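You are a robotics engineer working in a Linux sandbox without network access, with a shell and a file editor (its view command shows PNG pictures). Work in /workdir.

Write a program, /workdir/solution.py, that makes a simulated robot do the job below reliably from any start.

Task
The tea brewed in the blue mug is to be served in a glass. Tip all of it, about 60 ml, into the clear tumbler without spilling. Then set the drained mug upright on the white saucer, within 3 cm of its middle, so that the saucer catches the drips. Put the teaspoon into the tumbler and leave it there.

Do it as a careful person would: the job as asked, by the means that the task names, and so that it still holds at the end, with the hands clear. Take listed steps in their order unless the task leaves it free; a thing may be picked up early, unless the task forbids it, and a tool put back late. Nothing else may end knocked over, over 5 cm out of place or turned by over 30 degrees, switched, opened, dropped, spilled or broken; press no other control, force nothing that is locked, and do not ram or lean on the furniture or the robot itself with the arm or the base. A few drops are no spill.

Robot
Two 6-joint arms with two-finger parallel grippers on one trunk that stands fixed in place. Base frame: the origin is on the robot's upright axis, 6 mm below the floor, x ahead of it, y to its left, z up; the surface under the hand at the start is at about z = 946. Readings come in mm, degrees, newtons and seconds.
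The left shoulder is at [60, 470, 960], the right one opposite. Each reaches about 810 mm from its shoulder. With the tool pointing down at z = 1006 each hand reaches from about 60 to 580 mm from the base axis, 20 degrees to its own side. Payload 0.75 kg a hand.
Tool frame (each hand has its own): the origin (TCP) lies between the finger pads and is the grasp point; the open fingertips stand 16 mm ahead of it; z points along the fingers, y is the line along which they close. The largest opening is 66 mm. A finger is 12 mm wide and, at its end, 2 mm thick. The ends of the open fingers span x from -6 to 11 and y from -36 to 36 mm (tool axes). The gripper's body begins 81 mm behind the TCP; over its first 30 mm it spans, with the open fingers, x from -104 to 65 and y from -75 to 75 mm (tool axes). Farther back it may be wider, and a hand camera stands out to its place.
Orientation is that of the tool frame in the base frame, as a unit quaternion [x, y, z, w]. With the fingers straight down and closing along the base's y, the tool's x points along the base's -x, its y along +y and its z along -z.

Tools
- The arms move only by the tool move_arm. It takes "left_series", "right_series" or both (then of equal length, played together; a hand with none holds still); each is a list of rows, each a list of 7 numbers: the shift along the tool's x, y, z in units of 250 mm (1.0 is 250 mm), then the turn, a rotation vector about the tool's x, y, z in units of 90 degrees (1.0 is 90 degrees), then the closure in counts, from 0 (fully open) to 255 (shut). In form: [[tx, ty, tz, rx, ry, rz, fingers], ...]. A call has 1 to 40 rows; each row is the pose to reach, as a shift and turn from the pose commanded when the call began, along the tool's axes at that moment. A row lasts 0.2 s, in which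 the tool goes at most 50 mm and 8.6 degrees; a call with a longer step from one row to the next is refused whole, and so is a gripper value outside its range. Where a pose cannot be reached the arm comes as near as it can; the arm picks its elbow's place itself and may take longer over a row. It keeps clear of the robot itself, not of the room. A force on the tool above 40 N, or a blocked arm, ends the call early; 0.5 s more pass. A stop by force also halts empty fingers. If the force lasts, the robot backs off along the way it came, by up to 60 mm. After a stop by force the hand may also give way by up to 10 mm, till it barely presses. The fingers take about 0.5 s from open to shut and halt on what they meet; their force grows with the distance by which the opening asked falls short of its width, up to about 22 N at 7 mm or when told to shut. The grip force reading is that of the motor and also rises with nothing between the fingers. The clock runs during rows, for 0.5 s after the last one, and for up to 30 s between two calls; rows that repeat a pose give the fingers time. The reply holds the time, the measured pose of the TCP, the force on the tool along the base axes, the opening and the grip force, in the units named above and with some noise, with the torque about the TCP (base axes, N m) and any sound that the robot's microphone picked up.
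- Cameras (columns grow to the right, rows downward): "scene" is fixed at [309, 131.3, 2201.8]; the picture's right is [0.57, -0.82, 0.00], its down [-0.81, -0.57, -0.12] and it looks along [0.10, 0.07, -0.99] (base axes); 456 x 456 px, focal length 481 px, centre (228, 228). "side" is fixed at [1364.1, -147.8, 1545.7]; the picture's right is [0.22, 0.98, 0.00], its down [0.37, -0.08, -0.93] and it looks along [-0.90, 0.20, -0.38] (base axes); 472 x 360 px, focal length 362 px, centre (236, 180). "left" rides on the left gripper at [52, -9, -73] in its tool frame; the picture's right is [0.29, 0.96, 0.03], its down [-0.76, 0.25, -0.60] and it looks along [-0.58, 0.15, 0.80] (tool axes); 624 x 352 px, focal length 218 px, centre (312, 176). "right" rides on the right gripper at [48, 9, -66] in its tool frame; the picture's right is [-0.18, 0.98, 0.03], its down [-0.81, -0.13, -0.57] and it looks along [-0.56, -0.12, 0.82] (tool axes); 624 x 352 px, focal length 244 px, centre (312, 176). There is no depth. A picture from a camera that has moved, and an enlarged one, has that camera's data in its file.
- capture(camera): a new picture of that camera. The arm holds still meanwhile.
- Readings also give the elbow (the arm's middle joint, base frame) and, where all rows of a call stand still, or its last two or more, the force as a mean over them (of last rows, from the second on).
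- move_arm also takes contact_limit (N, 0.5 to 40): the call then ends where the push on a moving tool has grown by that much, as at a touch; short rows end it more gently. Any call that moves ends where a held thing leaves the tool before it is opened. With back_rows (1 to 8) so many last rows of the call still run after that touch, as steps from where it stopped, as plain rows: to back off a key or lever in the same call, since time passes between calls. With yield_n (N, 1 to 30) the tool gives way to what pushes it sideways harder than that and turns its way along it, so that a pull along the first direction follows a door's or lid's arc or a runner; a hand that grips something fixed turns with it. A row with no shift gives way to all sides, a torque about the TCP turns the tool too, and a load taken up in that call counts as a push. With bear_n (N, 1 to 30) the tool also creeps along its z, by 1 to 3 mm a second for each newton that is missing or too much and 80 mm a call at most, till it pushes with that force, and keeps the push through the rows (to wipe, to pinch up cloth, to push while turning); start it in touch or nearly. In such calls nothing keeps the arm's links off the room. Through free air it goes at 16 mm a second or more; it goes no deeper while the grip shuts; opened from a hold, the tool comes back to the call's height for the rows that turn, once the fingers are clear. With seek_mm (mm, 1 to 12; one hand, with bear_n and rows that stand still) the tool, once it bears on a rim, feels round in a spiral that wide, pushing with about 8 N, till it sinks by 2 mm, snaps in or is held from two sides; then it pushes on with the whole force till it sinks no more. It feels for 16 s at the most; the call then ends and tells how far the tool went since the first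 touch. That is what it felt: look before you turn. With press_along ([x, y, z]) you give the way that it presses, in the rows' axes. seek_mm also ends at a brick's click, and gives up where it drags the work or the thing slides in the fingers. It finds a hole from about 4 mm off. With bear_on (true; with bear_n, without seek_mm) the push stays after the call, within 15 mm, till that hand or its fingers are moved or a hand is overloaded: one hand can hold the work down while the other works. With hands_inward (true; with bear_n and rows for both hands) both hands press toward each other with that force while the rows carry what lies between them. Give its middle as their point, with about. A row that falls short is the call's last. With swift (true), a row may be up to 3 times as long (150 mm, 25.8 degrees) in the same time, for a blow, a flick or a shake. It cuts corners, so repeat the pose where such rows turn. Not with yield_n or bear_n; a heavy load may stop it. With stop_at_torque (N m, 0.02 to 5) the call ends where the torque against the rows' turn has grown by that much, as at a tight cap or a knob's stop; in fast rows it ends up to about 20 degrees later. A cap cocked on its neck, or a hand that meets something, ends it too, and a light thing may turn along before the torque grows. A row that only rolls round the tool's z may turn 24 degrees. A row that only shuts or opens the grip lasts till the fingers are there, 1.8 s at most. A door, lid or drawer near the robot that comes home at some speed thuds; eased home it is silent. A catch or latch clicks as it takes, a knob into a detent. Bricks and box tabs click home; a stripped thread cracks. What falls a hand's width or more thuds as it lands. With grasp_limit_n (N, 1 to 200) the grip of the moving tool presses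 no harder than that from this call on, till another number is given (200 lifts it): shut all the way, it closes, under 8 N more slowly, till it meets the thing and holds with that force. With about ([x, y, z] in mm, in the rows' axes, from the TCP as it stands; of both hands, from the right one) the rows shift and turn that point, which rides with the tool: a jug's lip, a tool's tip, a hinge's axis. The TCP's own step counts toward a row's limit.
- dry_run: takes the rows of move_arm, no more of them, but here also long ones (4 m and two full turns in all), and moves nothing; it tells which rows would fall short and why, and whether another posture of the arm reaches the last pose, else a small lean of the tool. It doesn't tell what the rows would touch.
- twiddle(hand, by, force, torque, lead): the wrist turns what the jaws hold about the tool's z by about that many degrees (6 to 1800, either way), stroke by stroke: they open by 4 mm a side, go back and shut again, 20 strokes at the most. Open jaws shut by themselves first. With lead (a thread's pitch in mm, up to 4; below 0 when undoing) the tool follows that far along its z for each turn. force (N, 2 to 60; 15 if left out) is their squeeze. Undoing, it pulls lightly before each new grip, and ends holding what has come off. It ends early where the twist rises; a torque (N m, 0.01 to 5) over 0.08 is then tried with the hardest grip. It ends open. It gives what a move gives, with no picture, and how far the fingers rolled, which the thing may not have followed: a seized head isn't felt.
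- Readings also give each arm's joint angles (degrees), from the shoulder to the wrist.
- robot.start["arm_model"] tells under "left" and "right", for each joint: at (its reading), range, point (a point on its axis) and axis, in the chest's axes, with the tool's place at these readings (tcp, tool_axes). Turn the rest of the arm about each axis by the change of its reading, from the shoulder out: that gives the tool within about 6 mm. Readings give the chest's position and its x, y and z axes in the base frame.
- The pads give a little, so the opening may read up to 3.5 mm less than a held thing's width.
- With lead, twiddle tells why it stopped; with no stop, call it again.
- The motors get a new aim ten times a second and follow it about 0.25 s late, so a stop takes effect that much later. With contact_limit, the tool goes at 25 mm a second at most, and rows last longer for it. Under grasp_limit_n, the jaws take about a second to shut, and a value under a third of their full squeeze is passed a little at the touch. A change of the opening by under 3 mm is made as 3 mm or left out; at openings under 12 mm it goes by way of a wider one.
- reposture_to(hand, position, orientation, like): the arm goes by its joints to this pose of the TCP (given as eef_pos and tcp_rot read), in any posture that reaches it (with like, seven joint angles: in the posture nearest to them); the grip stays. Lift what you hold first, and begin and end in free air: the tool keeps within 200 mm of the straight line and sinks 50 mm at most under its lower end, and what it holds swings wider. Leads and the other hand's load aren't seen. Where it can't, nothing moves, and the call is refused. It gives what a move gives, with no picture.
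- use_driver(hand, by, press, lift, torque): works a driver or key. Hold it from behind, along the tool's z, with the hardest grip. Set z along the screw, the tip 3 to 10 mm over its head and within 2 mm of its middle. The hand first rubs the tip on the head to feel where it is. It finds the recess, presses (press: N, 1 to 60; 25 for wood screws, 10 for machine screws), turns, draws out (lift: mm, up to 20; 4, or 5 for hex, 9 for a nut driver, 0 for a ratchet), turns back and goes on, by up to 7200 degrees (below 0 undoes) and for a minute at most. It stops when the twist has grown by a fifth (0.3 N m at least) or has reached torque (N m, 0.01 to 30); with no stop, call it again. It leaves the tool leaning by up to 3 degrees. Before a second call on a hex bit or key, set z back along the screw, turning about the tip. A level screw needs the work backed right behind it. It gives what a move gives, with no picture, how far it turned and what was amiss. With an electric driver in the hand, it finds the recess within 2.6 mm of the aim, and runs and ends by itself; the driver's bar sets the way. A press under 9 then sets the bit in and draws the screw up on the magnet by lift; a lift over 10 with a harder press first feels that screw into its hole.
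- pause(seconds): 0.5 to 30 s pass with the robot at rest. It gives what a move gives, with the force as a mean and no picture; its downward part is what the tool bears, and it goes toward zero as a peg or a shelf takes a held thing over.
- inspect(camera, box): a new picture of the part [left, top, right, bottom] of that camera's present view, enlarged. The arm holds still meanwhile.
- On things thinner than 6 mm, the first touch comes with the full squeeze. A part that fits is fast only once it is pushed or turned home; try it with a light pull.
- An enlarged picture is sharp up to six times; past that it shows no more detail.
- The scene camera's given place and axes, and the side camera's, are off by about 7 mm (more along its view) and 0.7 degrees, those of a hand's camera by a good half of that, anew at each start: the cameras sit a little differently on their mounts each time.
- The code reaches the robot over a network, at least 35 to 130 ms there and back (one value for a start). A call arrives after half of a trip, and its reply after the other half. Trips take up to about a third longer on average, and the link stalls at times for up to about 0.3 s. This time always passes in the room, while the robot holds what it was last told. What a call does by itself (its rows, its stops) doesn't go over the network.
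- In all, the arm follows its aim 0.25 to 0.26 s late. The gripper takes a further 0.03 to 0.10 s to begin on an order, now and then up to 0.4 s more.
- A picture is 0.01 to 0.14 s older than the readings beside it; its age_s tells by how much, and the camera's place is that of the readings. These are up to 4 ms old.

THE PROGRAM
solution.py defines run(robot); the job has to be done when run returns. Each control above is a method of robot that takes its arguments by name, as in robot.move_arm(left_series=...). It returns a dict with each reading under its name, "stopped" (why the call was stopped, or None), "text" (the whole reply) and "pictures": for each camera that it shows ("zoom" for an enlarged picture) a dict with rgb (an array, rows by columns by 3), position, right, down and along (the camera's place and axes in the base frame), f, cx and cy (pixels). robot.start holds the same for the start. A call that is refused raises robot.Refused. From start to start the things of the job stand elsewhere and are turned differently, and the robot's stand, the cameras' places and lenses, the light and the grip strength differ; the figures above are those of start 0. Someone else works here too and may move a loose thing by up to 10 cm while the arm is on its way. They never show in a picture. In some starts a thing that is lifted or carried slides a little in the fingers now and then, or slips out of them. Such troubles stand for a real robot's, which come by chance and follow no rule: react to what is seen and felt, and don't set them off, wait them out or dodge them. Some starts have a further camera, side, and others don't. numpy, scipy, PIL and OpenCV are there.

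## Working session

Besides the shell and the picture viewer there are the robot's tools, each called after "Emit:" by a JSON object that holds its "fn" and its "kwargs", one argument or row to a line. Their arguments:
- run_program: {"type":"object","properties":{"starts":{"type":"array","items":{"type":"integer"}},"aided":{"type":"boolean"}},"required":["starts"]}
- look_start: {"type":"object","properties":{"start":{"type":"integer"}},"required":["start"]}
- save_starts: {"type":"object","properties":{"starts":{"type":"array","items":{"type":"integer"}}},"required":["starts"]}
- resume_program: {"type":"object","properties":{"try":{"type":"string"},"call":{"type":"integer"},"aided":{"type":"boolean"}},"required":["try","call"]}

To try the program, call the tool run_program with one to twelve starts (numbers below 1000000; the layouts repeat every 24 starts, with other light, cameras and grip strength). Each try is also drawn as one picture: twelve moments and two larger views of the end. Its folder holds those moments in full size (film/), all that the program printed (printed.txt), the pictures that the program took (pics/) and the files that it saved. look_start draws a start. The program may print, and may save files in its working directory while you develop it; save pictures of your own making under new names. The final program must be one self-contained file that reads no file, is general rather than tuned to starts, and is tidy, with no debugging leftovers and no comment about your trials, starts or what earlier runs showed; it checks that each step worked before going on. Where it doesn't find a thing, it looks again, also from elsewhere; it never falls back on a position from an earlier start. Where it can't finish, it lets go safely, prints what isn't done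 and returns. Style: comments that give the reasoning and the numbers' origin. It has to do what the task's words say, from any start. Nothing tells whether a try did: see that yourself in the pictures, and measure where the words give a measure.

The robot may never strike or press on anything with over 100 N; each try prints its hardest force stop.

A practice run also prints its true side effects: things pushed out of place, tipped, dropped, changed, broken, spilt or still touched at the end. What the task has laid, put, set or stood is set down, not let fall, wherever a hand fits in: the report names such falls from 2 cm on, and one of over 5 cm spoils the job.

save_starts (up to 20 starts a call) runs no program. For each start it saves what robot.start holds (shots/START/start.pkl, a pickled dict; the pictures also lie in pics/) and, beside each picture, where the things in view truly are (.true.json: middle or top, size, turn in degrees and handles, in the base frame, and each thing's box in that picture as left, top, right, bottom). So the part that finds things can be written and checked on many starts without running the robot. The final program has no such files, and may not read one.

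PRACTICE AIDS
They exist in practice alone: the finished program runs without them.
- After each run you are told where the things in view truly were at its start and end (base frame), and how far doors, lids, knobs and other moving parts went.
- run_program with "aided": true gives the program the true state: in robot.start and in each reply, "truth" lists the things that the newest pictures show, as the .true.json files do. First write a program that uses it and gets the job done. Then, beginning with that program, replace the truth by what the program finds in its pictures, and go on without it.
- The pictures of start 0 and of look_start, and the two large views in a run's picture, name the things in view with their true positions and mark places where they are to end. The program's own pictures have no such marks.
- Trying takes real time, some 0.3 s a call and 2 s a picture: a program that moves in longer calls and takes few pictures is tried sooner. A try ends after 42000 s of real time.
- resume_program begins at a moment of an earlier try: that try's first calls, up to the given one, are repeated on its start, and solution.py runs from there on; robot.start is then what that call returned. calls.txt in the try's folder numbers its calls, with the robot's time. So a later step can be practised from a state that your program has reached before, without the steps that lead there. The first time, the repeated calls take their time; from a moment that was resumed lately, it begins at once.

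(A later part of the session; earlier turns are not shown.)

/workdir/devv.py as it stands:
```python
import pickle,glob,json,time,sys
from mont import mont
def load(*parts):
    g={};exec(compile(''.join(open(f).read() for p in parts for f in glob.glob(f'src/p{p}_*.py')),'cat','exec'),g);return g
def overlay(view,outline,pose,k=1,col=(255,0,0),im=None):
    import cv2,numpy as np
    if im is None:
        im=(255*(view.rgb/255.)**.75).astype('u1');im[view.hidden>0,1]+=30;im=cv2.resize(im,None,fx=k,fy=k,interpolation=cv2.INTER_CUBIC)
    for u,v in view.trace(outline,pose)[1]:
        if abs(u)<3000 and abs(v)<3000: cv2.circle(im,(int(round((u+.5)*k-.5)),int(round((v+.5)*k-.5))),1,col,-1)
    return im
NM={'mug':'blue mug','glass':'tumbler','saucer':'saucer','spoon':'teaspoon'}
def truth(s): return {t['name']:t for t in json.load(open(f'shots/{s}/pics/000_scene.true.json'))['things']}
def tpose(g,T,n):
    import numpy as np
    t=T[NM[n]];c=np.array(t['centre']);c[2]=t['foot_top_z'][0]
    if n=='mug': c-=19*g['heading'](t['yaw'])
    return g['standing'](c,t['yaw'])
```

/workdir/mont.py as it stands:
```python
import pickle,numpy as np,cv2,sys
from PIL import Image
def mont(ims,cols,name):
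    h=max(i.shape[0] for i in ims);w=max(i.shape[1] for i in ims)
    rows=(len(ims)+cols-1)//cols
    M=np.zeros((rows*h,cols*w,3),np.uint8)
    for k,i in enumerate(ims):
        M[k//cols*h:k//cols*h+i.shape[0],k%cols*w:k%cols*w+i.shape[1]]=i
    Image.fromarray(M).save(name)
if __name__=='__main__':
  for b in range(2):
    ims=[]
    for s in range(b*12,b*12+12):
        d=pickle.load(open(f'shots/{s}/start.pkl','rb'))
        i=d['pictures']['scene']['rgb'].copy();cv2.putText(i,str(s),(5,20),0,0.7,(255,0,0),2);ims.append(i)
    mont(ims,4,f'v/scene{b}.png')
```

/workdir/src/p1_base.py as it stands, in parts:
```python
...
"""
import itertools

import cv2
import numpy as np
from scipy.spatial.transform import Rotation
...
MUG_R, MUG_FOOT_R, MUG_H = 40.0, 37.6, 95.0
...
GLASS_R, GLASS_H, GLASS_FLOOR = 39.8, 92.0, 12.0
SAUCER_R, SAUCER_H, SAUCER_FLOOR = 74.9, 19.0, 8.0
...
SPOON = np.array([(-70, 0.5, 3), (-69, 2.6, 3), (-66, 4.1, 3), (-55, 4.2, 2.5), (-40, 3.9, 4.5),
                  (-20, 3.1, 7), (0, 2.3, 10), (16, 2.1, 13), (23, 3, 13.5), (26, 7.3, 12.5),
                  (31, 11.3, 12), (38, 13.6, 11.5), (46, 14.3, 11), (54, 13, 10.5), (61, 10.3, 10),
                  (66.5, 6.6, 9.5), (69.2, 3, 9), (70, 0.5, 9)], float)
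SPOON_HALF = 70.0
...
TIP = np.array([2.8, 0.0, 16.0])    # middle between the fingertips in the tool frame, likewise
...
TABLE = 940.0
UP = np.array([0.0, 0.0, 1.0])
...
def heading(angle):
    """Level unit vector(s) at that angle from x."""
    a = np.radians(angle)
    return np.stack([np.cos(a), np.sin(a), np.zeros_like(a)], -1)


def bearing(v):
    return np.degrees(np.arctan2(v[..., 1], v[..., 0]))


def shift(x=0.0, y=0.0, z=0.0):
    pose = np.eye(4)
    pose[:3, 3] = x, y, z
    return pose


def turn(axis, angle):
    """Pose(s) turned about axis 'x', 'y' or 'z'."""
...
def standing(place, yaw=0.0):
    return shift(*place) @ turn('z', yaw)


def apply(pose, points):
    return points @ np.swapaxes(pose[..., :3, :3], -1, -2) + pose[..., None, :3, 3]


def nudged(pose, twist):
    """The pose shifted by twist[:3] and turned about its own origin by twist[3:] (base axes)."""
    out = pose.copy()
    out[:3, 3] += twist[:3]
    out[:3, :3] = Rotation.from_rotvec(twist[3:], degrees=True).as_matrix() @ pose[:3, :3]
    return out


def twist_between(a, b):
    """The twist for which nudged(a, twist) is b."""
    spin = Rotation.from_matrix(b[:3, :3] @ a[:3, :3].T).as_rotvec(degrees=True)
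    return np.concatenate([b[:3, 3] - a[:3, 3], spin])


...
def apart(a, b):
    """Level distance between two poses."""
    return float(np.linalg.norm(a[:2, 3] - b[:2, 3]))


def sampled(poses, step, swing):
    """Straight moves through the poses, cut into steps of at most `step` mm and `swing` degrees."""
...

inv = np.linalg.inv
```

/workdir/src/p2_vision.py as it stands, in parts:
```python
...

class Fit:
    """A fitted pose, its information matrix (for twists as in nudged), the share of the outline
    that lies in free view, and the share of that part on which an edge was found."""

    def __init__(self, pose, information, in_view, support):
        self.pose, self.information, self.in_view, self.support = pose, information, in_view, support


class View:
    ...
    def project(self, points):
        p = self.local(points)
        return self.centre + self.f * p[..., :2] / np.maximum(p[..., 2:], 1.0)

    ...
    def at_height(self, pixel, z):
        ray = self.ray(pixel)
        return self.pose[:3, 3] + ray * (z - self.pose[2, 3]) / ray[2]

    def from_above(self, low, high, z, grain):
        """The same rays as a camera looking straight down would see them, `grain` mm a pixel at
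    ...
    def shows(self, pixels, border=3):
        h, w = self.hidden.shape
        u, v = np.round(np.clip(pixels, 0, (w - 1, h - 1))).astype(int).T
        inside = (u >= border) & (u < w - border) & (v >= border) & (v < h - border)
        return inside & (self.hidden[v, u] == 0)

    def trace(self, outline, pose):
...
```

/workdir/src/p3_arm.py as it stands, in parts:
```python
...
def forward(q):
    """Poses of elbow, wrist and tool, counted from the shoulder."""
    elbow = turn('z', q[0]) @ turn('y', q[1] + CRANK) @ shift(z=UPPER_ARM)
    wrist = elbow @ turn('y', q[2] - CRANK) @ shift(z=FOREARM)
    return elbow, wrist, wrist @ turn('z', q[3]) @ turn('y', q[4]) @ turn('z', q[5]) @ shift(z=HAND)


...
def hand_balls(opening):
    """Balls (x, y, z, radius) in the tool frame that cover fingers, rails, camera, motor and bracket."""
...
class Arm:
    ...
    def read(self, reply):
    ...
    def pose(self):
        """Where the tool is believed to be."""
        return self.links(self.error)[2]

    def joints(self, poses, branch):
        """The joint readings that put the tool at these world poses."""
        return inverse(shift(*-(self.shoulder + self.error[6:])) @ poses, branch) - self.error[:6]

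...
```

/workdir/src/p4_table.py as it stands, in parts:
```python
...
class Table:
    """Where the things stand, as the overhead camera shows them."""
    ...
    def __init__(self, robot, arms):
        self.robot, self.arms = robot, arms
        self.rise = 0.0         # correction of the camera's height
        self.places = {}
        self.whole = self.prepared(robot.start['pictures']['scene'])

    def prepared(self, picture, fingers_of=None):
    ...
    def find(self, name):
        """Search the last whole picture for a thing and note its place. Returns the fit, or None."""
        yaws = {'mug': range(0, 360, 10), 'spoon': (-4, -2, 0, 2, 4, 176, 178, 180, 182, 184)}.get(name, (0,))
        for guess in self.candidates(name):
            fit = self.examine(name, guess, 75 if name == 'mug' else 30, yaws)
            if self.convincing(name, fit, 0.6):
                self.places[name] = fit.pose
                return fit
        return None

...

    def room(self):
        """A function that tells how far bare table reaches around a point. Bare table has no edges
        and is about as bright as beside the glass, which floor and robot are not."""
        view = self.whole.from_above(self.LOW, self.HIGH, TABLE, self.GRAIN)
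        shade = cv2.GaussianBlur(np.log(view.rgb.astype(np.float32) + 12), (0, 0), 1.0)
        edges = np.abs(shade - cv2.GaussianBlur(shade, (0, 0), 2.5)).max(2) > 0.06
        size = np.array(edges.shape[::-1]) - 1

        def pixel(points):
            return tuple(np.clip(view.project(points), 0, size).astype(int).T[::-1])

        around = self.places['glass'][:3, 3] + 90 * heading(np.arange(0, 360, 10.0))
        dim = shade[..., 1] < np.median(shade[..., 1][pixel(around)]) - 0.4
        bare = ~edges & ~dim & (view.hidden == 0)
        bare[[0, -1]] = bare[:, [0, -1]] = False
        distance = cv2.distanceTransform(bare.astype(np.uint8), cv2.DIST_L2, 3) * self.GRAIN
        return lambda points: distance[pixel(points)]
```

View /workdir/v/a.png

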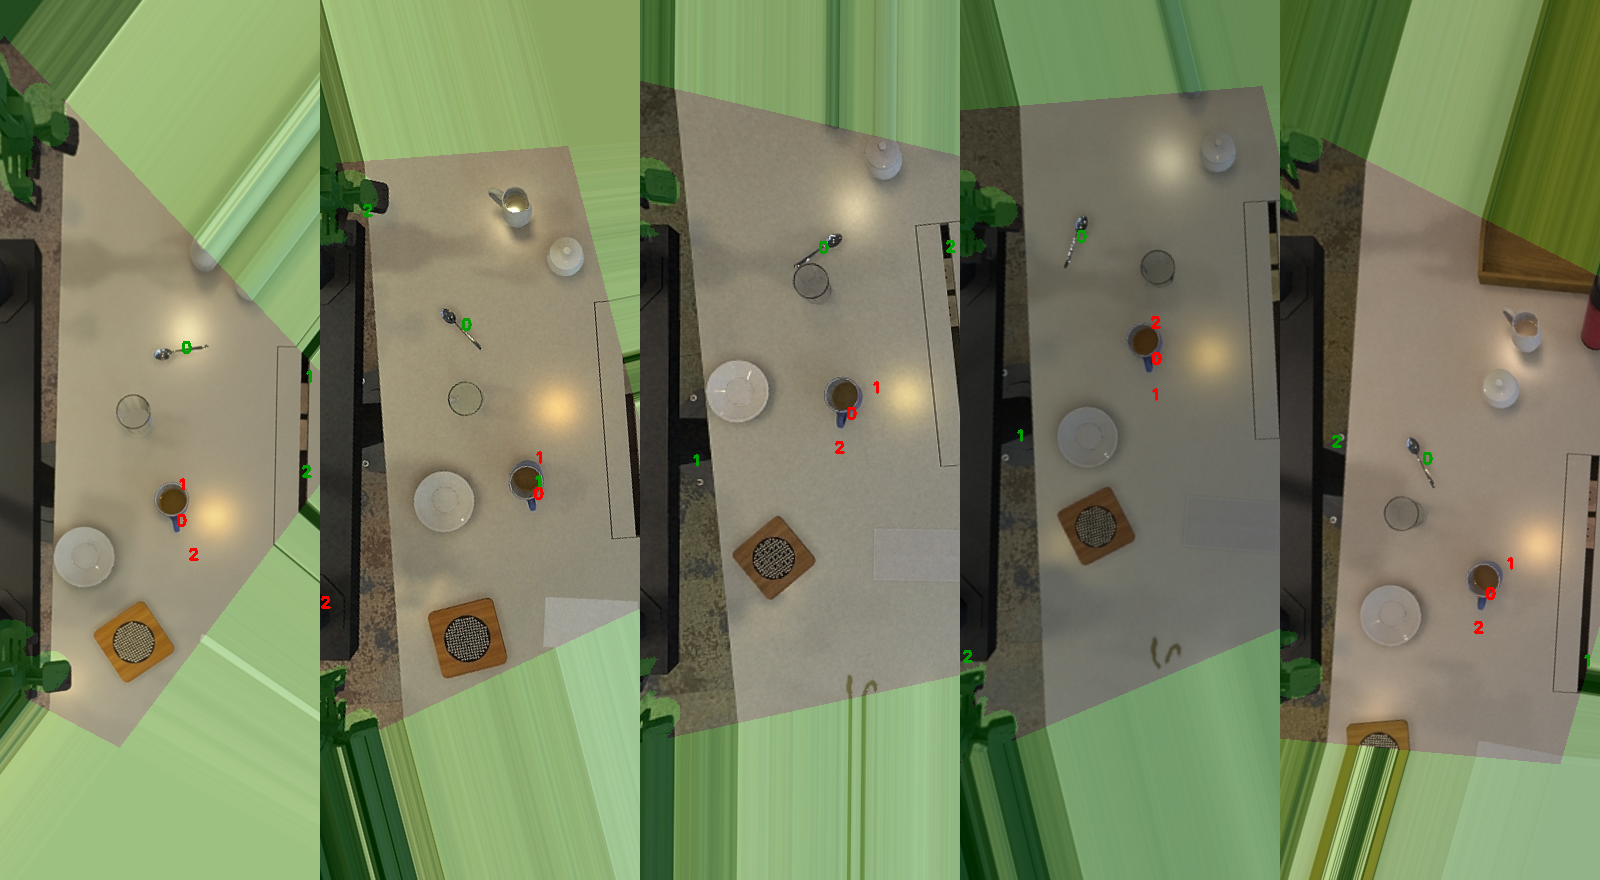

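```bash
cd /workdir && python3 - <<'EOF'
s=open('src/p4_table.py').read()
s=s.replace("75 if name == 'mug' else 30","80 if name == 'mug' else 30")
a=s.index("    def room(self)")
s=s[:a]+'''    def chart(self):
        """Note where the table is bare, and what else stands on it. Bare table has no edges and is
        about as bright as beside the glass, which floor and robot are not."""
        view = self.whole.from_above(self.LOW, self.HIGH, TABLE, self.GRAIN)
        shade = cv2.GaussianBlur(np.log(view.rgb.astype(np.float32) + 12), (0, 0), 1.0)
        edges = np.abs(shade - cv2.GaussianBlur(shade, (0, 0), 2.5)).max(2) > 0.06
        around = view.project(self.places['glass'][:3, 3] + 90 * heading(np.arange(0, 360, 10.0)))
        dim = shade[..., 1] < np.median(values_at(shade[..., 1], around)) - 0.4
        taken = (edges | dim | (view.hidden > 0)).astype(np.uint8)
        taken[[0, -1]] = taken[:, [0, -1]] = 1
        self.bare = view, cv2.distanceTransform(1 - taken, cv2.DIST_L2, 3) * self.GRAIN
        # Heights don't show from above. Roundish things of a cup's size are taken to be tall.
        self.others = []
        count, labels = cv2.connectedComponents(cv2.morphologyEx(taken, cv2.MORPH_CLOSE, np.ones((7, 7))))
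        for label in range(1, count):
            hull = cv2.convexHull(np.argwhere(labels.T == label))
            centre, radius = cv2.minEnclosingCircle(hull)
            place = standing(view.at_height(np.array(centre), TABLE + 50))
            if (25 < radius * self.GRAIN < 85 and cv2.contourArea(hull) > 1.3 * radius ** 2
                    and all(apart(place, known) > 80 for known in self.places.values())):
                self.others.append((*place[:2, 3], radius * self.GRAIN, 110.0))

    def room(self, points):
        """How far bare table reaches around each point."""
        view, distance = self.bare
        return values_at(distance, view.project(points))


'''
s=s.replace("""        self.places = {}
""","""        self.places = {}
        self.bare, self.others = None, []
""")
open('src/p4_table.py','w').write(s)
s=open('src/p2_vision.py').read()
s=s.replace('''class Fit:
''','''def values_at(image, pixels):
    at = np.round(np.clip(pixels, 0, np.array(image.shape[1::-1]) - 1)).astype(int)
    return image[at[..., 1], at[..., 0]]


class Fit:
''')
s=s.replace('''        h, w = self.hidden.shape
        u, v = np.round(np.clip(pixels, 0, (w - 1, h - 1))).astype(int).T
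        inside = (u >= border) & (u < w - border) & (v >= border) & (v < h - border)
        return inside & (self.hidden[v, u] == 0)
''','''        inside = (pixels >= border) & (pixels < np.array(self.hidden.shape[::-1]) - border)
        return inside.all(-1) & (values_at(self.hidden, pixels) == 0)
''')
open('src/p2_vision.py','w').write(s)
EOF
cat > src/p5_plan.py <<'EOF'
# ---------------------------------------------------------------- grips and goals
# tool: the tool's pose in the thing's frame. widths: what the jaws read when they hold it so.
# serves: whether the job can be done in this grip; the others only move the thing to a better place.
Grip = namedtuple('Grip', 'name tool opening widths dislike serves')
Hold = namedtuple('Hold', 'arm branch grip')
# paths: the ways to choose from, each a row of the thing's poses that begins in free air.
Goal = namedtuple('Goal', 'paths dislike lets_go')

CARRY = {'mug': 45.0, 'spoon': 45.0}    # carried just high enough to pass over the saucer


def mug_grips():
    grips = []
    for side, pitch, skew in itertools.product((1, -1), (16, 25, 34), (-20, -10, 0, 10, 20)):
        # From the side, one finger through the handle: its bow then bears on both edges of that
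        # finger and cannot pivot. An opening of 32 leaves some 9 mm to the wall and to the bow.
        tool = shift(71, 0, 56) @ turn('z', 90 * side + skew) @ turn('y', 90 + pitch)
        grips.append(Grip('mug', tool, 32.0, (5.0, 15.0), (skew / 28) ** 2 + ((pitch - 22) / 25) ** 2, True))
    for around, side, pitch in itertools.product(range(60, 301, 30), (1, -1), (55, 70, 85)):
        # By the wall from above, 30 mm deep so that it hangs straight.
        tool = (turn('z', around) @ shift(MUG_R - 2.5, 0, MUG_H - 30) @ turn('z', 90 * side)
                @ turn('y', 90 + pitch) @ shift(*-TIP))
        grips.append(Grip('mug', tool, 32.0, (0.8, 12.0), 1 + ((85 - pitch) / 45) ** 2, False))
    return grips


def spoon_grips():
    grips = []
    for yaw, lean, roll in itertools.product((0, 180), (-30, -15, 0, 15, 30), (-28, -14, 0, 14, 28)):
        # By the handle's edges, far enough back for the fingers to stay above the glass's rim.
        # The hand's camera sees the bowl, and later the glass, only with the hand one way round.
        tool = (shift(x=-36) @ turn('x', roll) @ turn('y', 180 - lean) @ turn('z', yaw) @ shift(*-TIP))
        grips.append(Grip('spoon', tool, 26.0, (0.8, 11.0), (roll / 25) ** 2 + ((lean - 10) / 60) ** 2, yaw == 0))
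    return grips


GRIPS = {'mug': mug_grips(), 'spoon': spoon_grips()}

# Balls (x, y, z, radius) that cover a carried thing, and upright cylinders (x, radius, top) that
# cover a standing one.
CARRIED = {'mug': np.array([(*26 * heading(a)[:2], z, 16) for a in np.arange(0, 360, 45.0) for z in (14, 81)]),
           'spoon': np.array([(-60, 0, 3, 10), (0, 0, 9, 8), (30, 0, 8, 14), (56, 0, 8, 14)], float)}
STANDING = {'mug': [(0, MUG_R, MUG_H), (62, 16, 86)], 'glass': [(0, GLASS_R, GLASS_H)],
            'saucer': [(0, SAUCER_R, SAUCER_H)], 'spoon': [(-47, 24, 8), (0, 24, 14), (47, 24, 14)]}

# The pour as (tilt, lip short of the glass's axis, lip above its rim). 60 ml reach the lip at about
# 67 degrees and 90 ml at 60, so the lip is in place by 55. It stays as low as 15 mm between the
# mug's wall and the rim allow, and short of the middle because the stream arcs forward.
POUR = np.array([(0, 70, 48), (15, 60, 47), (30, 44, 45), (45, 24, 42), (55, 14, 37), (65, 12, 29),
                 (75, 12, 23), (88, 10, 18), (100, 8, 16), (112, 6, 16)], float)


def pouring(glass):
    """From any side of the glass, over the lip opposite the handle or a little beside it."""
    tilt, short, above = POUR.T
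    lips = np.array([shift(-x, 0, GLASS_H + z) for x, z in zip(short, above)]) @ turn('y', tilt)
    choices = list(itertools.product(range(0, 360, 10), (-30, -15, 0, 15, 30)))
    paths = [standing(glass[:3, 3], way) @ lips @ shift(-MUG_R, 0, -MUG_H) @ turn('z', 180 + beside)
             for way, beside in choices]
    return Goal(np.array(paths), np.array([(beside / 60) ** 2 for _, beside in choices]), False)


def setting_down(name, places, dislike=0.0):
    above = places.copy()
    above[:, 2, 3] = TABLE + CARRY[name]
    return Goal(np.stack([above, places], 1), dislike, True)


def onto_saucer(saucer):
    return setting_down('mug', shift(z=SAUCER_FLOOR) @ saucer @ turn('z', np.arange(0, 360, 10.0)))


def into_glass(glass):
    """Bowl first down the middle, then leaning toward the rim on which it is to rest."""
    choices = list(itertools.product(range(0, 360, 10), (-20, 20)))
    tip = shift(-SPOON_HALF, 0, -SPOON[-1, 2])
    paths = [[standing(glass[:3, 3], way) @ shift(-x * np.sign(lean), 0, z) @ turn('y', 90 + share * lean) @ tip
              for x, z, share in ((3, GLASS_H + 35, 0.4), (3, GLASS_H, 0.4), (8, 45, 0.5), (12, GLASS_FLOOR, 1))]
             for way, lean in choices]
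    # Leaning away from the hand, it sinks out of the jaws by itself.
    return Goal(np.array(paths), np.array([0.5 * (lean > 0) for _, lean in choices]), True)


# ---------------------------------------------------------------- planning
def shortfall(value, least, ample):
    """0 where the value is ample, rising to 1 at the least that will do, and infinite beyond."""
    share = (ample - value) / (ample - least)
    return np.where(share > 1, np.inf, np.maximum(share, 0) ** 2)


def overhead(arm, tools):
    """The tool poses raised clear of everything, and drawn in till the wrist is 540 mm from the shoulder."""
    out = tools.copy()
    out[..., 2, 3] = np.maximum(out[..., 2, 3], TABLE + 240)
    wrist = out[..., :3, 3] - HAND * out[..., :3, 2] - arm.shoulder
    excess = np.hypot(wrist[..., 0], wrist[..., 1]) - np.sqrt(np.maximum(540 ** 2 - wrist[..., 2] ** 2, 200 ** 2))
    out[..., :3, 3] -= np.maximum(excess, 0)[..., None] * heading(bearing(wrist))
    return out


def way_in(arm, tools):
    """Stations on the way to a grip: overhead, two for looking, 45 mm before the grip, and the grip."""
    near = tools @ shift(z=-45)
    # A level hand has to come down behind the thing. A steep one is above it already, and with the
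    # arm stretched it has to give way toward the shoulder as it rises.
    level = np.hypot(tools[..., 0, 2], tools[..., 1, 2])[..., None, None] ** 4
    back = near + level * (shift(z=15) @ tools @ shift(z=-85) - near)
    top = overhead(arm, back)
    second = back + 0.15 * (1 - level) * (top - back)
    return np.stack([top, back + 0.42 * (top - back), second, near, tools], -3)


class Planner:
    """Chooses among grips and paths by cost: the sum of what each lacks in margin."""

    REGRIP = 3.0    # cost of having to set the thing down and take it anew

    def __init__(self, table, arms):
        self.table, self.arms = table, arms

    def gaps(self, balls, radii, arm, but):
        """Least distance, for each path, between the balls and all that stands on the table."""
        cylinders = [(*(place @ shift(x))[:2, 3], radius, top) for name, place in self.table.places.items()
                     if name != but for x, radius, top in STANDING[name]]
        cylinders += [(*other.rest[:2, 3], 110.0, 600.0) for other in self.arms if other is not arm]
        gap = np.inf
        for x, y, radius, top in cylinders + self.table.others:
            beside = np.maximum(np.hypot(balls[..., 0] - x, balls[..., 1] - y) - radius, 0)
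            gap = np.minimum(gap, (np.hypot(beside, np.maximum(balls[..., 2] - TABLE - top, 0)) - radii).min((1, 2)))
        return gap

    def cost(self, hold, tools, carried=False):
        """Cost of each row of tool poses; `carried` also keeps the held thing clear of the others."""
        arm, branch, grip = hold
        q = arm.joints(tools, branch)
        low, high = q.min(1).T, q.max(1).T
        # The joints' ranges, less some degrees. With the elbow under 40, friction reads as a force
        # that stops the arm; with the wrist straight, its two rolling joints whirl.
        cost = (shortfall(high[1], 67, 58) + 2 * shortfall(low[2], 42, 64) + shortfall(high[2], 160, 145)
                + shortfall((branch * q[..., 4]).min(1), 11, 25) + shortfall(low[4], -99, -88)
                + shortfall(high[4], 120, 110) + shortfall(np.abs(q[..., [3, 5]]).max((1, 2)), 165, 145))
        cost[(np.abs(np.diff(q, axis=1)) > 90).any((1, 2))] = np.inf
        able = np.isfinite(cost)
        if not able.any():
            return cost
        tools, q = tools[able], q[able]
        hand = hand_balls(grip.opening)
        body = hand[:, 3] > 12
        elbow = arm.shoulder + (turn('z', q[..., 0]) @ turn('y', q[..., 1] + CRANK))[..., None, :3, 2] * UPPER_ARM
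        forearm = elbow + np.linspace(0, 0.85, 6)[:, None] * (apply(tools, -HAND * UP[None]) - elbow)
        balls = apply(tools, hand[:, :3])
        gap = np.minimum(self.gaps(balls, hand[:, 3], arm, grip.name), self.gaps(forearm, 38.0, arm, grip.name))
        if carried:
            thing = CARRIED[grip.name]
            gap = np.minimum(gap, self.gaps(apply(tools @ inv(grip.tool), thing[:, :3]), thing[:, 3], arm, grip.name))
        floor = (balls[:, :, body, 2] - hand[body, 3]).min((1, 2)) - TABLE
        cost[able] += 2 * shortfall(gap, 6, 26) + shortfall(floor, 8, 22)
        return cost

    def entry_cost(self, hold, places):
        """Cost of reaching for the thing at each place, or of leaving it there."""
        way = way_in(hold.arm, places @ hold.grip.tool)
        parts = np.arange(3)[:, None, None] / 3
        between = way[:, :-1, None] + parts * np.diff(way, axis=1)[:, :, None]
        return self.cost(hold, np.concatenate([between.reshape(len(way), -1, 4, 4), way[:, -1:]], 1))

    def goal_cost(self, hold, goal):
        cost = goal.dislike + self.cost(hold, goal.paths @ hold.grip.tool)
        able = np.isfinite(cost)
        if goal.lets_go and able.any():
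            cost[able] += 0.5 * self.entry_cost(hold, goal.paths[able, -1])
        return cost

    def route(self, hold, start, end):
        """Cost and corners of the best way for the held thing: straight, round the glass or over it."""
        middle = nudged(start, twist_between(start, end) / 2)
        ways = [[end]]
        for around, radius in itertools.product(np.arange(0, 360, 45.0), (130, 230)):
            corner = middle.copy()
            corner[:2, 3] = (self.table.places['glass'][:3, 3] + radius * heading(around))[:2]
            ways.append([corner, end])
        ways.append([shift(z=max(TABLE + MUG_H + 30 - pose[2, 3], 1)) @ pose for pose in (start, end)] + [end])
        best = np.inf, None
        for way in ways:
            poses = sampled([start] + way, 20, 6)
            steps = np.diff(poses[:, :3, 3], axis=0)
            swing = np.linalg.norm(twist_between(start, end)[3:])
            effort = (np.linalg.norm(steps, axis=1).sum() + 4 * np.abs(steps[:, 2]).sum() + 2 * swing) / 2000
            lack = self.cost(hold, (poses @ hold.grip.tool)[None], carried=True)[0]
            best = min(best, (0.5 * lack + effort, way), key=first)
            if lack < 0.1:
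                break
        return best

    def onward(self, hold, start, goals, bound=np.inf):
        """Cost, route and path for the first goal, chosen with an eye to the later ones."""
        costs = self.goal_cost(hold, goals[0])
        # A path that begins near the present pose is the likelier to be reachable from it.
        paths = goals[0].paths
        turns = np.linalg.norm(paths[:, 0, :3, :3] - start[:3, :3], axis=(1, 2))
        best = bound, None, None
        for tried, k in enumerate(np.argsort(costs + 0.1 * turns)[:30]):
            if costs[k] >= best[0] or (tried >= 4 and best[1]):
                break
            cost, way = self.route(hold, start, paths[k, 0])
            cost += costs[k]
            if goals[1:] and cost < best[0]:
                cost += self.onward(hold, paths[k, 0], goals[1:], self.REGRIP)[0]
            if cost < best[0]:
                best = cost, way, paths[k]
        return best

    def holds(self, name, serving):
        return [Hold(arm, branch, grip) for arm in self.arms for branch in (1, -1)
                for grip in GRIPS[name] if grip.serves or not serving]

    def outlook(self, hold, goals):
        """The least that the goals can cost in this hold, leaving the routes aside."""
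        costs = [self.goal_cost(hold, goal).min() for goal in goals]
        return hold.grip.dislike + costs[0] + np.minimum(costs[1:], self.REGRIP).sum()

    def best_hold(self, name, place, goals, serving=True):
        """Cost and hold in which to take the thing from that place to the goals; None if there is none."""
        entries = [(self.entry_cost(hold, place[None])[0], hold) for hold in self.holds(name, serving)]
        ranked = sorted(((entry + self.outlook(hold, goals), entry + hold.grip.dislike, hold)
                         for entry, hold in entries if np.isfinite(entry)), key=first)
        best = np.inf, None
        for tried, (least, spent, hold) in enumerate(ranked):
            if least >= best[0] or (tried >= 6 and best[1]):
                break
            cost, way, _ = self.onward(hold, shift(z=CARRY[name]) @ place, goals, best[0] - spent)
            if way:
                best = spent + cost, hold
        return best

    def better_places(self, name, goals):
        """The goal of setting the thing down on bare table from where the goals can be reached."""
        grid = itertools.product(range(340, 720, 40), range(-640, 680, 40))
        places = np.concatenate([shift(x, y, TABLE) @ turn('z', np.arange(0, 360, 30.0)) for x, y in grid])
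        for x, radius, _ in STANDING[name]:
            places = places[self.table.room((places @ shift(x))[:, :3, 3]) > radius + 25]
        worth = np.full(len(places), np.inf)
        for arm in self.arms:
            outlooks = [(self.outlook(hold, goals), hold) for hold in self.holds(name, True) if hold.arm is arm]
            for outlook, hold in sorted(outlooks, key=first)[:6]:
                worth = np.minimum(worth, outlook + self.entry_cost(hold, places))
        distance = np.linalg.norm(places[:, :2, 3] - self.table.places[name][:2, 3], axis=1)
        return setting_down(name, places, 2 * worth + distance / 1000)


EOF
python3 - <<'EOF'
s=open('/workdir/src/p1_base.py').read()
s=s.replace("import itertools\n","import itertools\nfrom collections import namedtuple\nfrom operator import itemgetter\n")
s=s.replace("inv = np.linalg.inv\n","inv = np.linalg.inv\nfirst = itemgetter(0)\n")
open('/workdir/src/p1_base.py','w').write(s)
EOF
cat > t6.py <<'EOF'
from devv import *
G=load(1,2,3,4,5);globals().update(G)
class R:
    def __init__(s,n): s.start=pickle.load(open(f'shots/{n}/start.pkl','rb'))
def desc(h):
    t=h.grip.tool
    return f"{h.arm.side[0]}{h.branch:+d} z=({t[0,2]:.2f},{t[1,2]:.2f},{t[2,2]:.2f}){'' if h.grip.serves else ' X'}"
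for n in map(int,sys.argv[2:]):
    r=R(n);arms=[Arm(r,k) for k in('left','right')];T=Table(r,arms);tr=truth(n)
    for k in NM:
        P=tpose(G,tr,k);P[2,3]=TABLE;T.places[k]=P
    T.chart();PL=Planner(T,arms);t0=time.time();s=f'{n} o{len(T.others)}'
    name=sys.argv[1]
    goals=[pouring(T.places['glass']),onto_saucer(T.places['saucer'])] if name=='mug' else [into_glass(T.places['glass'])]
    if name=='spoon': T.places['mug']=standing(T.places['saucer'][:3,3],-90)
    for it in range(4):
        c,h=PL.best_hold(name,T.places[name],goals);here=shift(z=CARRY[name])@T.places[name]
        if h:
            s+=f' | {desc(h)} {c:.2f}'
            while goals:
                c,way,path=PL.onward(h,here,goals)
                if not way: break
                s+=f' >{len(way)} {c:.2f}';here=path[0];goals=goals[1:]
            if not goals: break
        g=PL.better_places(name,goals)
        if not h:
            c,h=PL.best_hold(name,T.places[name],[g],False)
            if not h: s+=' NO HOLD';break
            s+=f' | {desc(h)} {c:.2f}'
        c,way,path=PL.onward(h,here,[g])
        if not way: s+=' NO ASIDE';break
        T.places[name]=path[-1];s+=f' ASIDE {path[-1][:2,3].round()} {bearing(path[-1][:3,0]):.0f} {c:.2f}'
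    print(s,f'{time.time()-t0:.1f}s',flush=True)
EOF
(python3 t6.py mug $(seq 0 23) > /tmp/a.txt 2>&1 &  python3 t6.py spoon $(seq 0 23) > /tmp/b.txt 2>&1; wait); cat /tmp/a.txt /tmp/b.txt
```

```text
0 o1 | l+1 z=(0.00,0.57,-0.82) X 2.00 ASIDE [500. 440.] -120 0.56 | l+1 z=(0.00,0.91,-0.42) 0.33 >2 0.31 >1 0.10 1.6s
1 o0 | r+1 z=(-0.16,0.89,-0.42) 0.75 ASIDE [340. 200.] -60 0.53 | l+1 z=(0.00,0.91,-0.42) 0.34 >1 0.33 >1 0.09 1.1s
2 o0 | r+1 z=(-0.28,0.78,-0.56) 2.41 >1 1.35 >1 0.18 0.4s
3 o0 | l+1 z=(0.00,0.83,-0.56) 0.46 >1 0.21 >1 0.11 0.2s
4 o0 | l+1 z=(0.00,0.83,-0.56) 0.46 >1 0.21 >1 0.08 0.3s
5 o0 | r+1 z=(0.00,0.91,-0.42) 0.41 >1 0.37 >1 0.20 0.3s
6 o1 | r+1 z=(-0.31,0.85,-0.42) 0.69 >1 0.17 >1 0.07 0.3s
7 o0 | r+1 z=(-0.28,0.78,-0.56) 1.49 >1 0.66 >1 0.08 0.1s
8 o1 | r+1 z=(-0.28,0.78,-0.56) 4.46 >1 1.36 >2 0.16 0.2s
9 o2 | r+1 z=(0.00,0.91,-0.42) 2.44 >1 2.36 >1 0.32 0.4s
10 o1 | r+1 z=(0.16,0.89,-0.42) 0.35 >1 0.20 >1 0.10 0.3s
11 o0 | l+1 z=(0.00,0.91,-0.42) 1.30 >2 0.81 >1 0.19 0.4s
12 o0 | r+1 z=(0.00,0.91,-0.42) 2.11 ASIDE [380.  40.] -90 2.10 | l-1 z=(0.00,0.96,-0.28) 1.58 >2 1.09 >1 0.41 1.5s
13 o1 | r+1 z=(0.16,0.89,-0.42) 0.46 >1 0.32 >2 0.15 0.4s
14 o2 | l+1 z=(0.00,0.91,-0.42) 0.33 >1 0.31 >1 0.20 0.4s
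15 o1 | l+1 z=(0.31,0.85,-0.42) 1.51 >1 0.97 >1 0.49 0.5s
16 o1 | r+1 z=(0.00,0.91,-0.42) 2.14 >1 1.43 >2 0.20 0.5s
17 o0 | l-1 z=(0.16,0.89,-0.42) 1.04 >1 0.65 >1 0.20 0.5s
18 o0 | l-1 z=(0.16,0.89,-0.42) 2.31 >1 1.32 >1 0.15 0.8s
19 o0 | r+1 z=(0.14,0.82,-0.56) 0.64 >1 0.21 >2 0.18 0.3s
20 o0 | r+1 z=(-0.16,0.89,-0.42) 3.49 >1 1.86 >2 0.42 0.3s
21 o0 | r+1 z=(-0.17,0.95,-0.28) 3.20 >1 2.57 >2 0.51 0.2s
22 o2 | r+1 z=(0.16,0.89,-0.42) 0.73 >1 0.42 >1 0.18 0.8s
23 o0 | r+1 z=(0.16,0.89,-0.42) 0.57 >1 0.36 >1 0.17 0.2s
0 o1 | l+1 z=(0.26,0.23,-0.94) 2.65 >2 2.07 0.2s
1 o0 | l+1 z=(0.26,0.23,-0.94) 2.13 >2 1.81 0.2s
2 o0 | l+1 z=(-0.26,0.00,-0.97) X 2.45 ASIDE [460. 400.] 60 2.27 | l+1 z=(0.50,0.00,-0.87) 1.40 >2 1.29 0.7s
3 o0 | l+1 z=(-0.26,-0.23,-0.94) X 2.82 ASIDE [420. 320.] 30 2.33 | l+1 z=(0.50,0.00,-0.87) 1.47 >3 1.36 0.6s
4 o0 | l+1 z=(0.00,0.00,-1.00) 2.19 >2 1.98 0.3s
5 o0 | l+1 z=(-0.50,0.21,-0.84) X 3.01 ASIDE [500. 320.] -90 2.25 | l+1 z=(0.26,0.00,-0.97) 1.65 >2 1.64 1.2s
6 o1 | r+1 z=(0.00,0.00,-1.00) 2.26 >3 1.96 0.1s
7 o0 | l+1 z=(-0.26,0.00,-0.97) X 2.54 ASIDE [540. 400.] -90 2.36 | l+1 z=(0.50,0.00,-0.87) 1.61 >2 1.45 0.9s
8 o1 | l+1 z=(0.00,0.00,-1.00) 2.60 >2 2.09 0.1s
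9 o2 | l+1 z=(0.00,0.00,-1.00) 3.09 >2 2.25 0.1s
10 o1 NO HOLD 0.7s
11 o0 | l+1 z=(0.50,0.00,-0.87) 2.27 >2 2.16 0.1s
12 o0 | l+1 z=(0.00,-0.24,-0.97) 2.75 >2 2.41 0.1s
13 o1 | l+1 z=(0.26,0.45,-0.85) 6.89 ASIDE [380. -40.] -60 5.37 | r+1 z=(0.00,0.24,-0.97) 2.94 >2 2.59 0.5s
14 o2 | l+1 z=(0.26,0.00,-0.97) 1.59 >2 1.59 0.2s
15 o1 | l+1 z=(0.00,0.00,-1.00) 2.10 >2 1.93 0.1s
16 o1 | l+1 z=(0.00,-0.24,-0.97) 3.86 >2 3.15 0.1s
17 o0 | l+1 z=(0.50,0.00,-0.87) 1.42 >2 1.31 0.2s
18 o0 | l+1 z=(0.50,-0.41,-0.76) 3.13 >2 1.75 0.1s
19 o0 | l+1 z=(0.26,-0.45,-0.85) X 4.36 ASIDE [460.   0.] 30 3.10 | r+1 z=(0.50,0.00,-0.87) 2.24 >2 2.13 0.6s
20 o0 | l+1 z=(0.00,0.00,-1.00) 2.21 >2 2.02 0.2s
21 o0 | l+1 z=(0.26,-0.23,-0.94) 2.15 >2 1.83 0.2s
22 o2 | l+1 z=(0.50,0.21,-0.84) 4.10 >2 3.39 0.1s
23 o0 | l+1 z=(0.26,-0.23,-0.94) 4.58 ASIDE [420.  40.] 30 4.26 | r+1 z=(0.50,0.00,-0.87) 3.00 >2 2.89 0.4s
```

```bash
cd /workdir && cat > t7.py <<'EOF'
from devv import *
G=load(1,2,3,4,5);globals().update(G)
ims=[]
for n in range(24):
    tr=truth(n);im=np.full((190,400,3),255,'u1')
    px=lambda p:(int(220-p[1]/4.5),int(195-p[0]/4.5))
    for y in(470,-470):
        cv2.circle(im,px((60,y)),4,(0,0,0),-1);cv2.circle(im,px((60,y)),int(700/4.5),(200,200,200),1);cv2.circle(im,px((60,y)),int(540/4.5),(225,225,225),1)
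    for k,col in zip(NM,((0,0,255),(0,160,0),(120,120,120),(255,0,0))):
        P=tpose(G,tr,k)
        if k=='spoon':
            cv2.line(im,px((P@shift(-70))[:3,3]),px((P@shift(40))[:3,3]),col,1);cv2.circle(im,px((P@shift(50))[:3,3]),4,col,-1)
        else:
            for x,r,_ in STANDING[k]: cv2.circle(im,px((P@shift(x))[:3,3]),int(r/4.5),col,1)
    for k,t in tr.items():
        if k not in NM.values() and t['size'][2]>40 and t['size'][0]<250: cv2.circle(im,px(t['centre']),int(max(t['size'][:2])/9),(200,150,0),1)
    cv2.putText(im,str(n),(3,20),0,.6,(0,0,0),1);im[-1]=0;im[:,-1]=0;ims.append(im)
mont(ims,4,'v/a.png')
print({k:(t['size'],t['foot_top_z']) for k,t in truth(9).items()})
EOF
python3 t7.py
```

```text
{'blue mug': ([116.0, 78.0, 95.0], [933.0, 1028.0]), 'tumbler': ([80.0, 78.0, 92.0], [933.0, 1025.0]), 'saucer': ([150.0, 148.0, 20.0], [933.0, 953.0]), 'teaspoon': ([140.0, 29.0, 14.0], [933.0, 947.0]), 'bamboo trivet': ([168.0, 168.0, 8.0], [933.0, 941.0]), 'milk jug': ([115.0, 75.0, 100.0], [933.0, 1033.0])}
```

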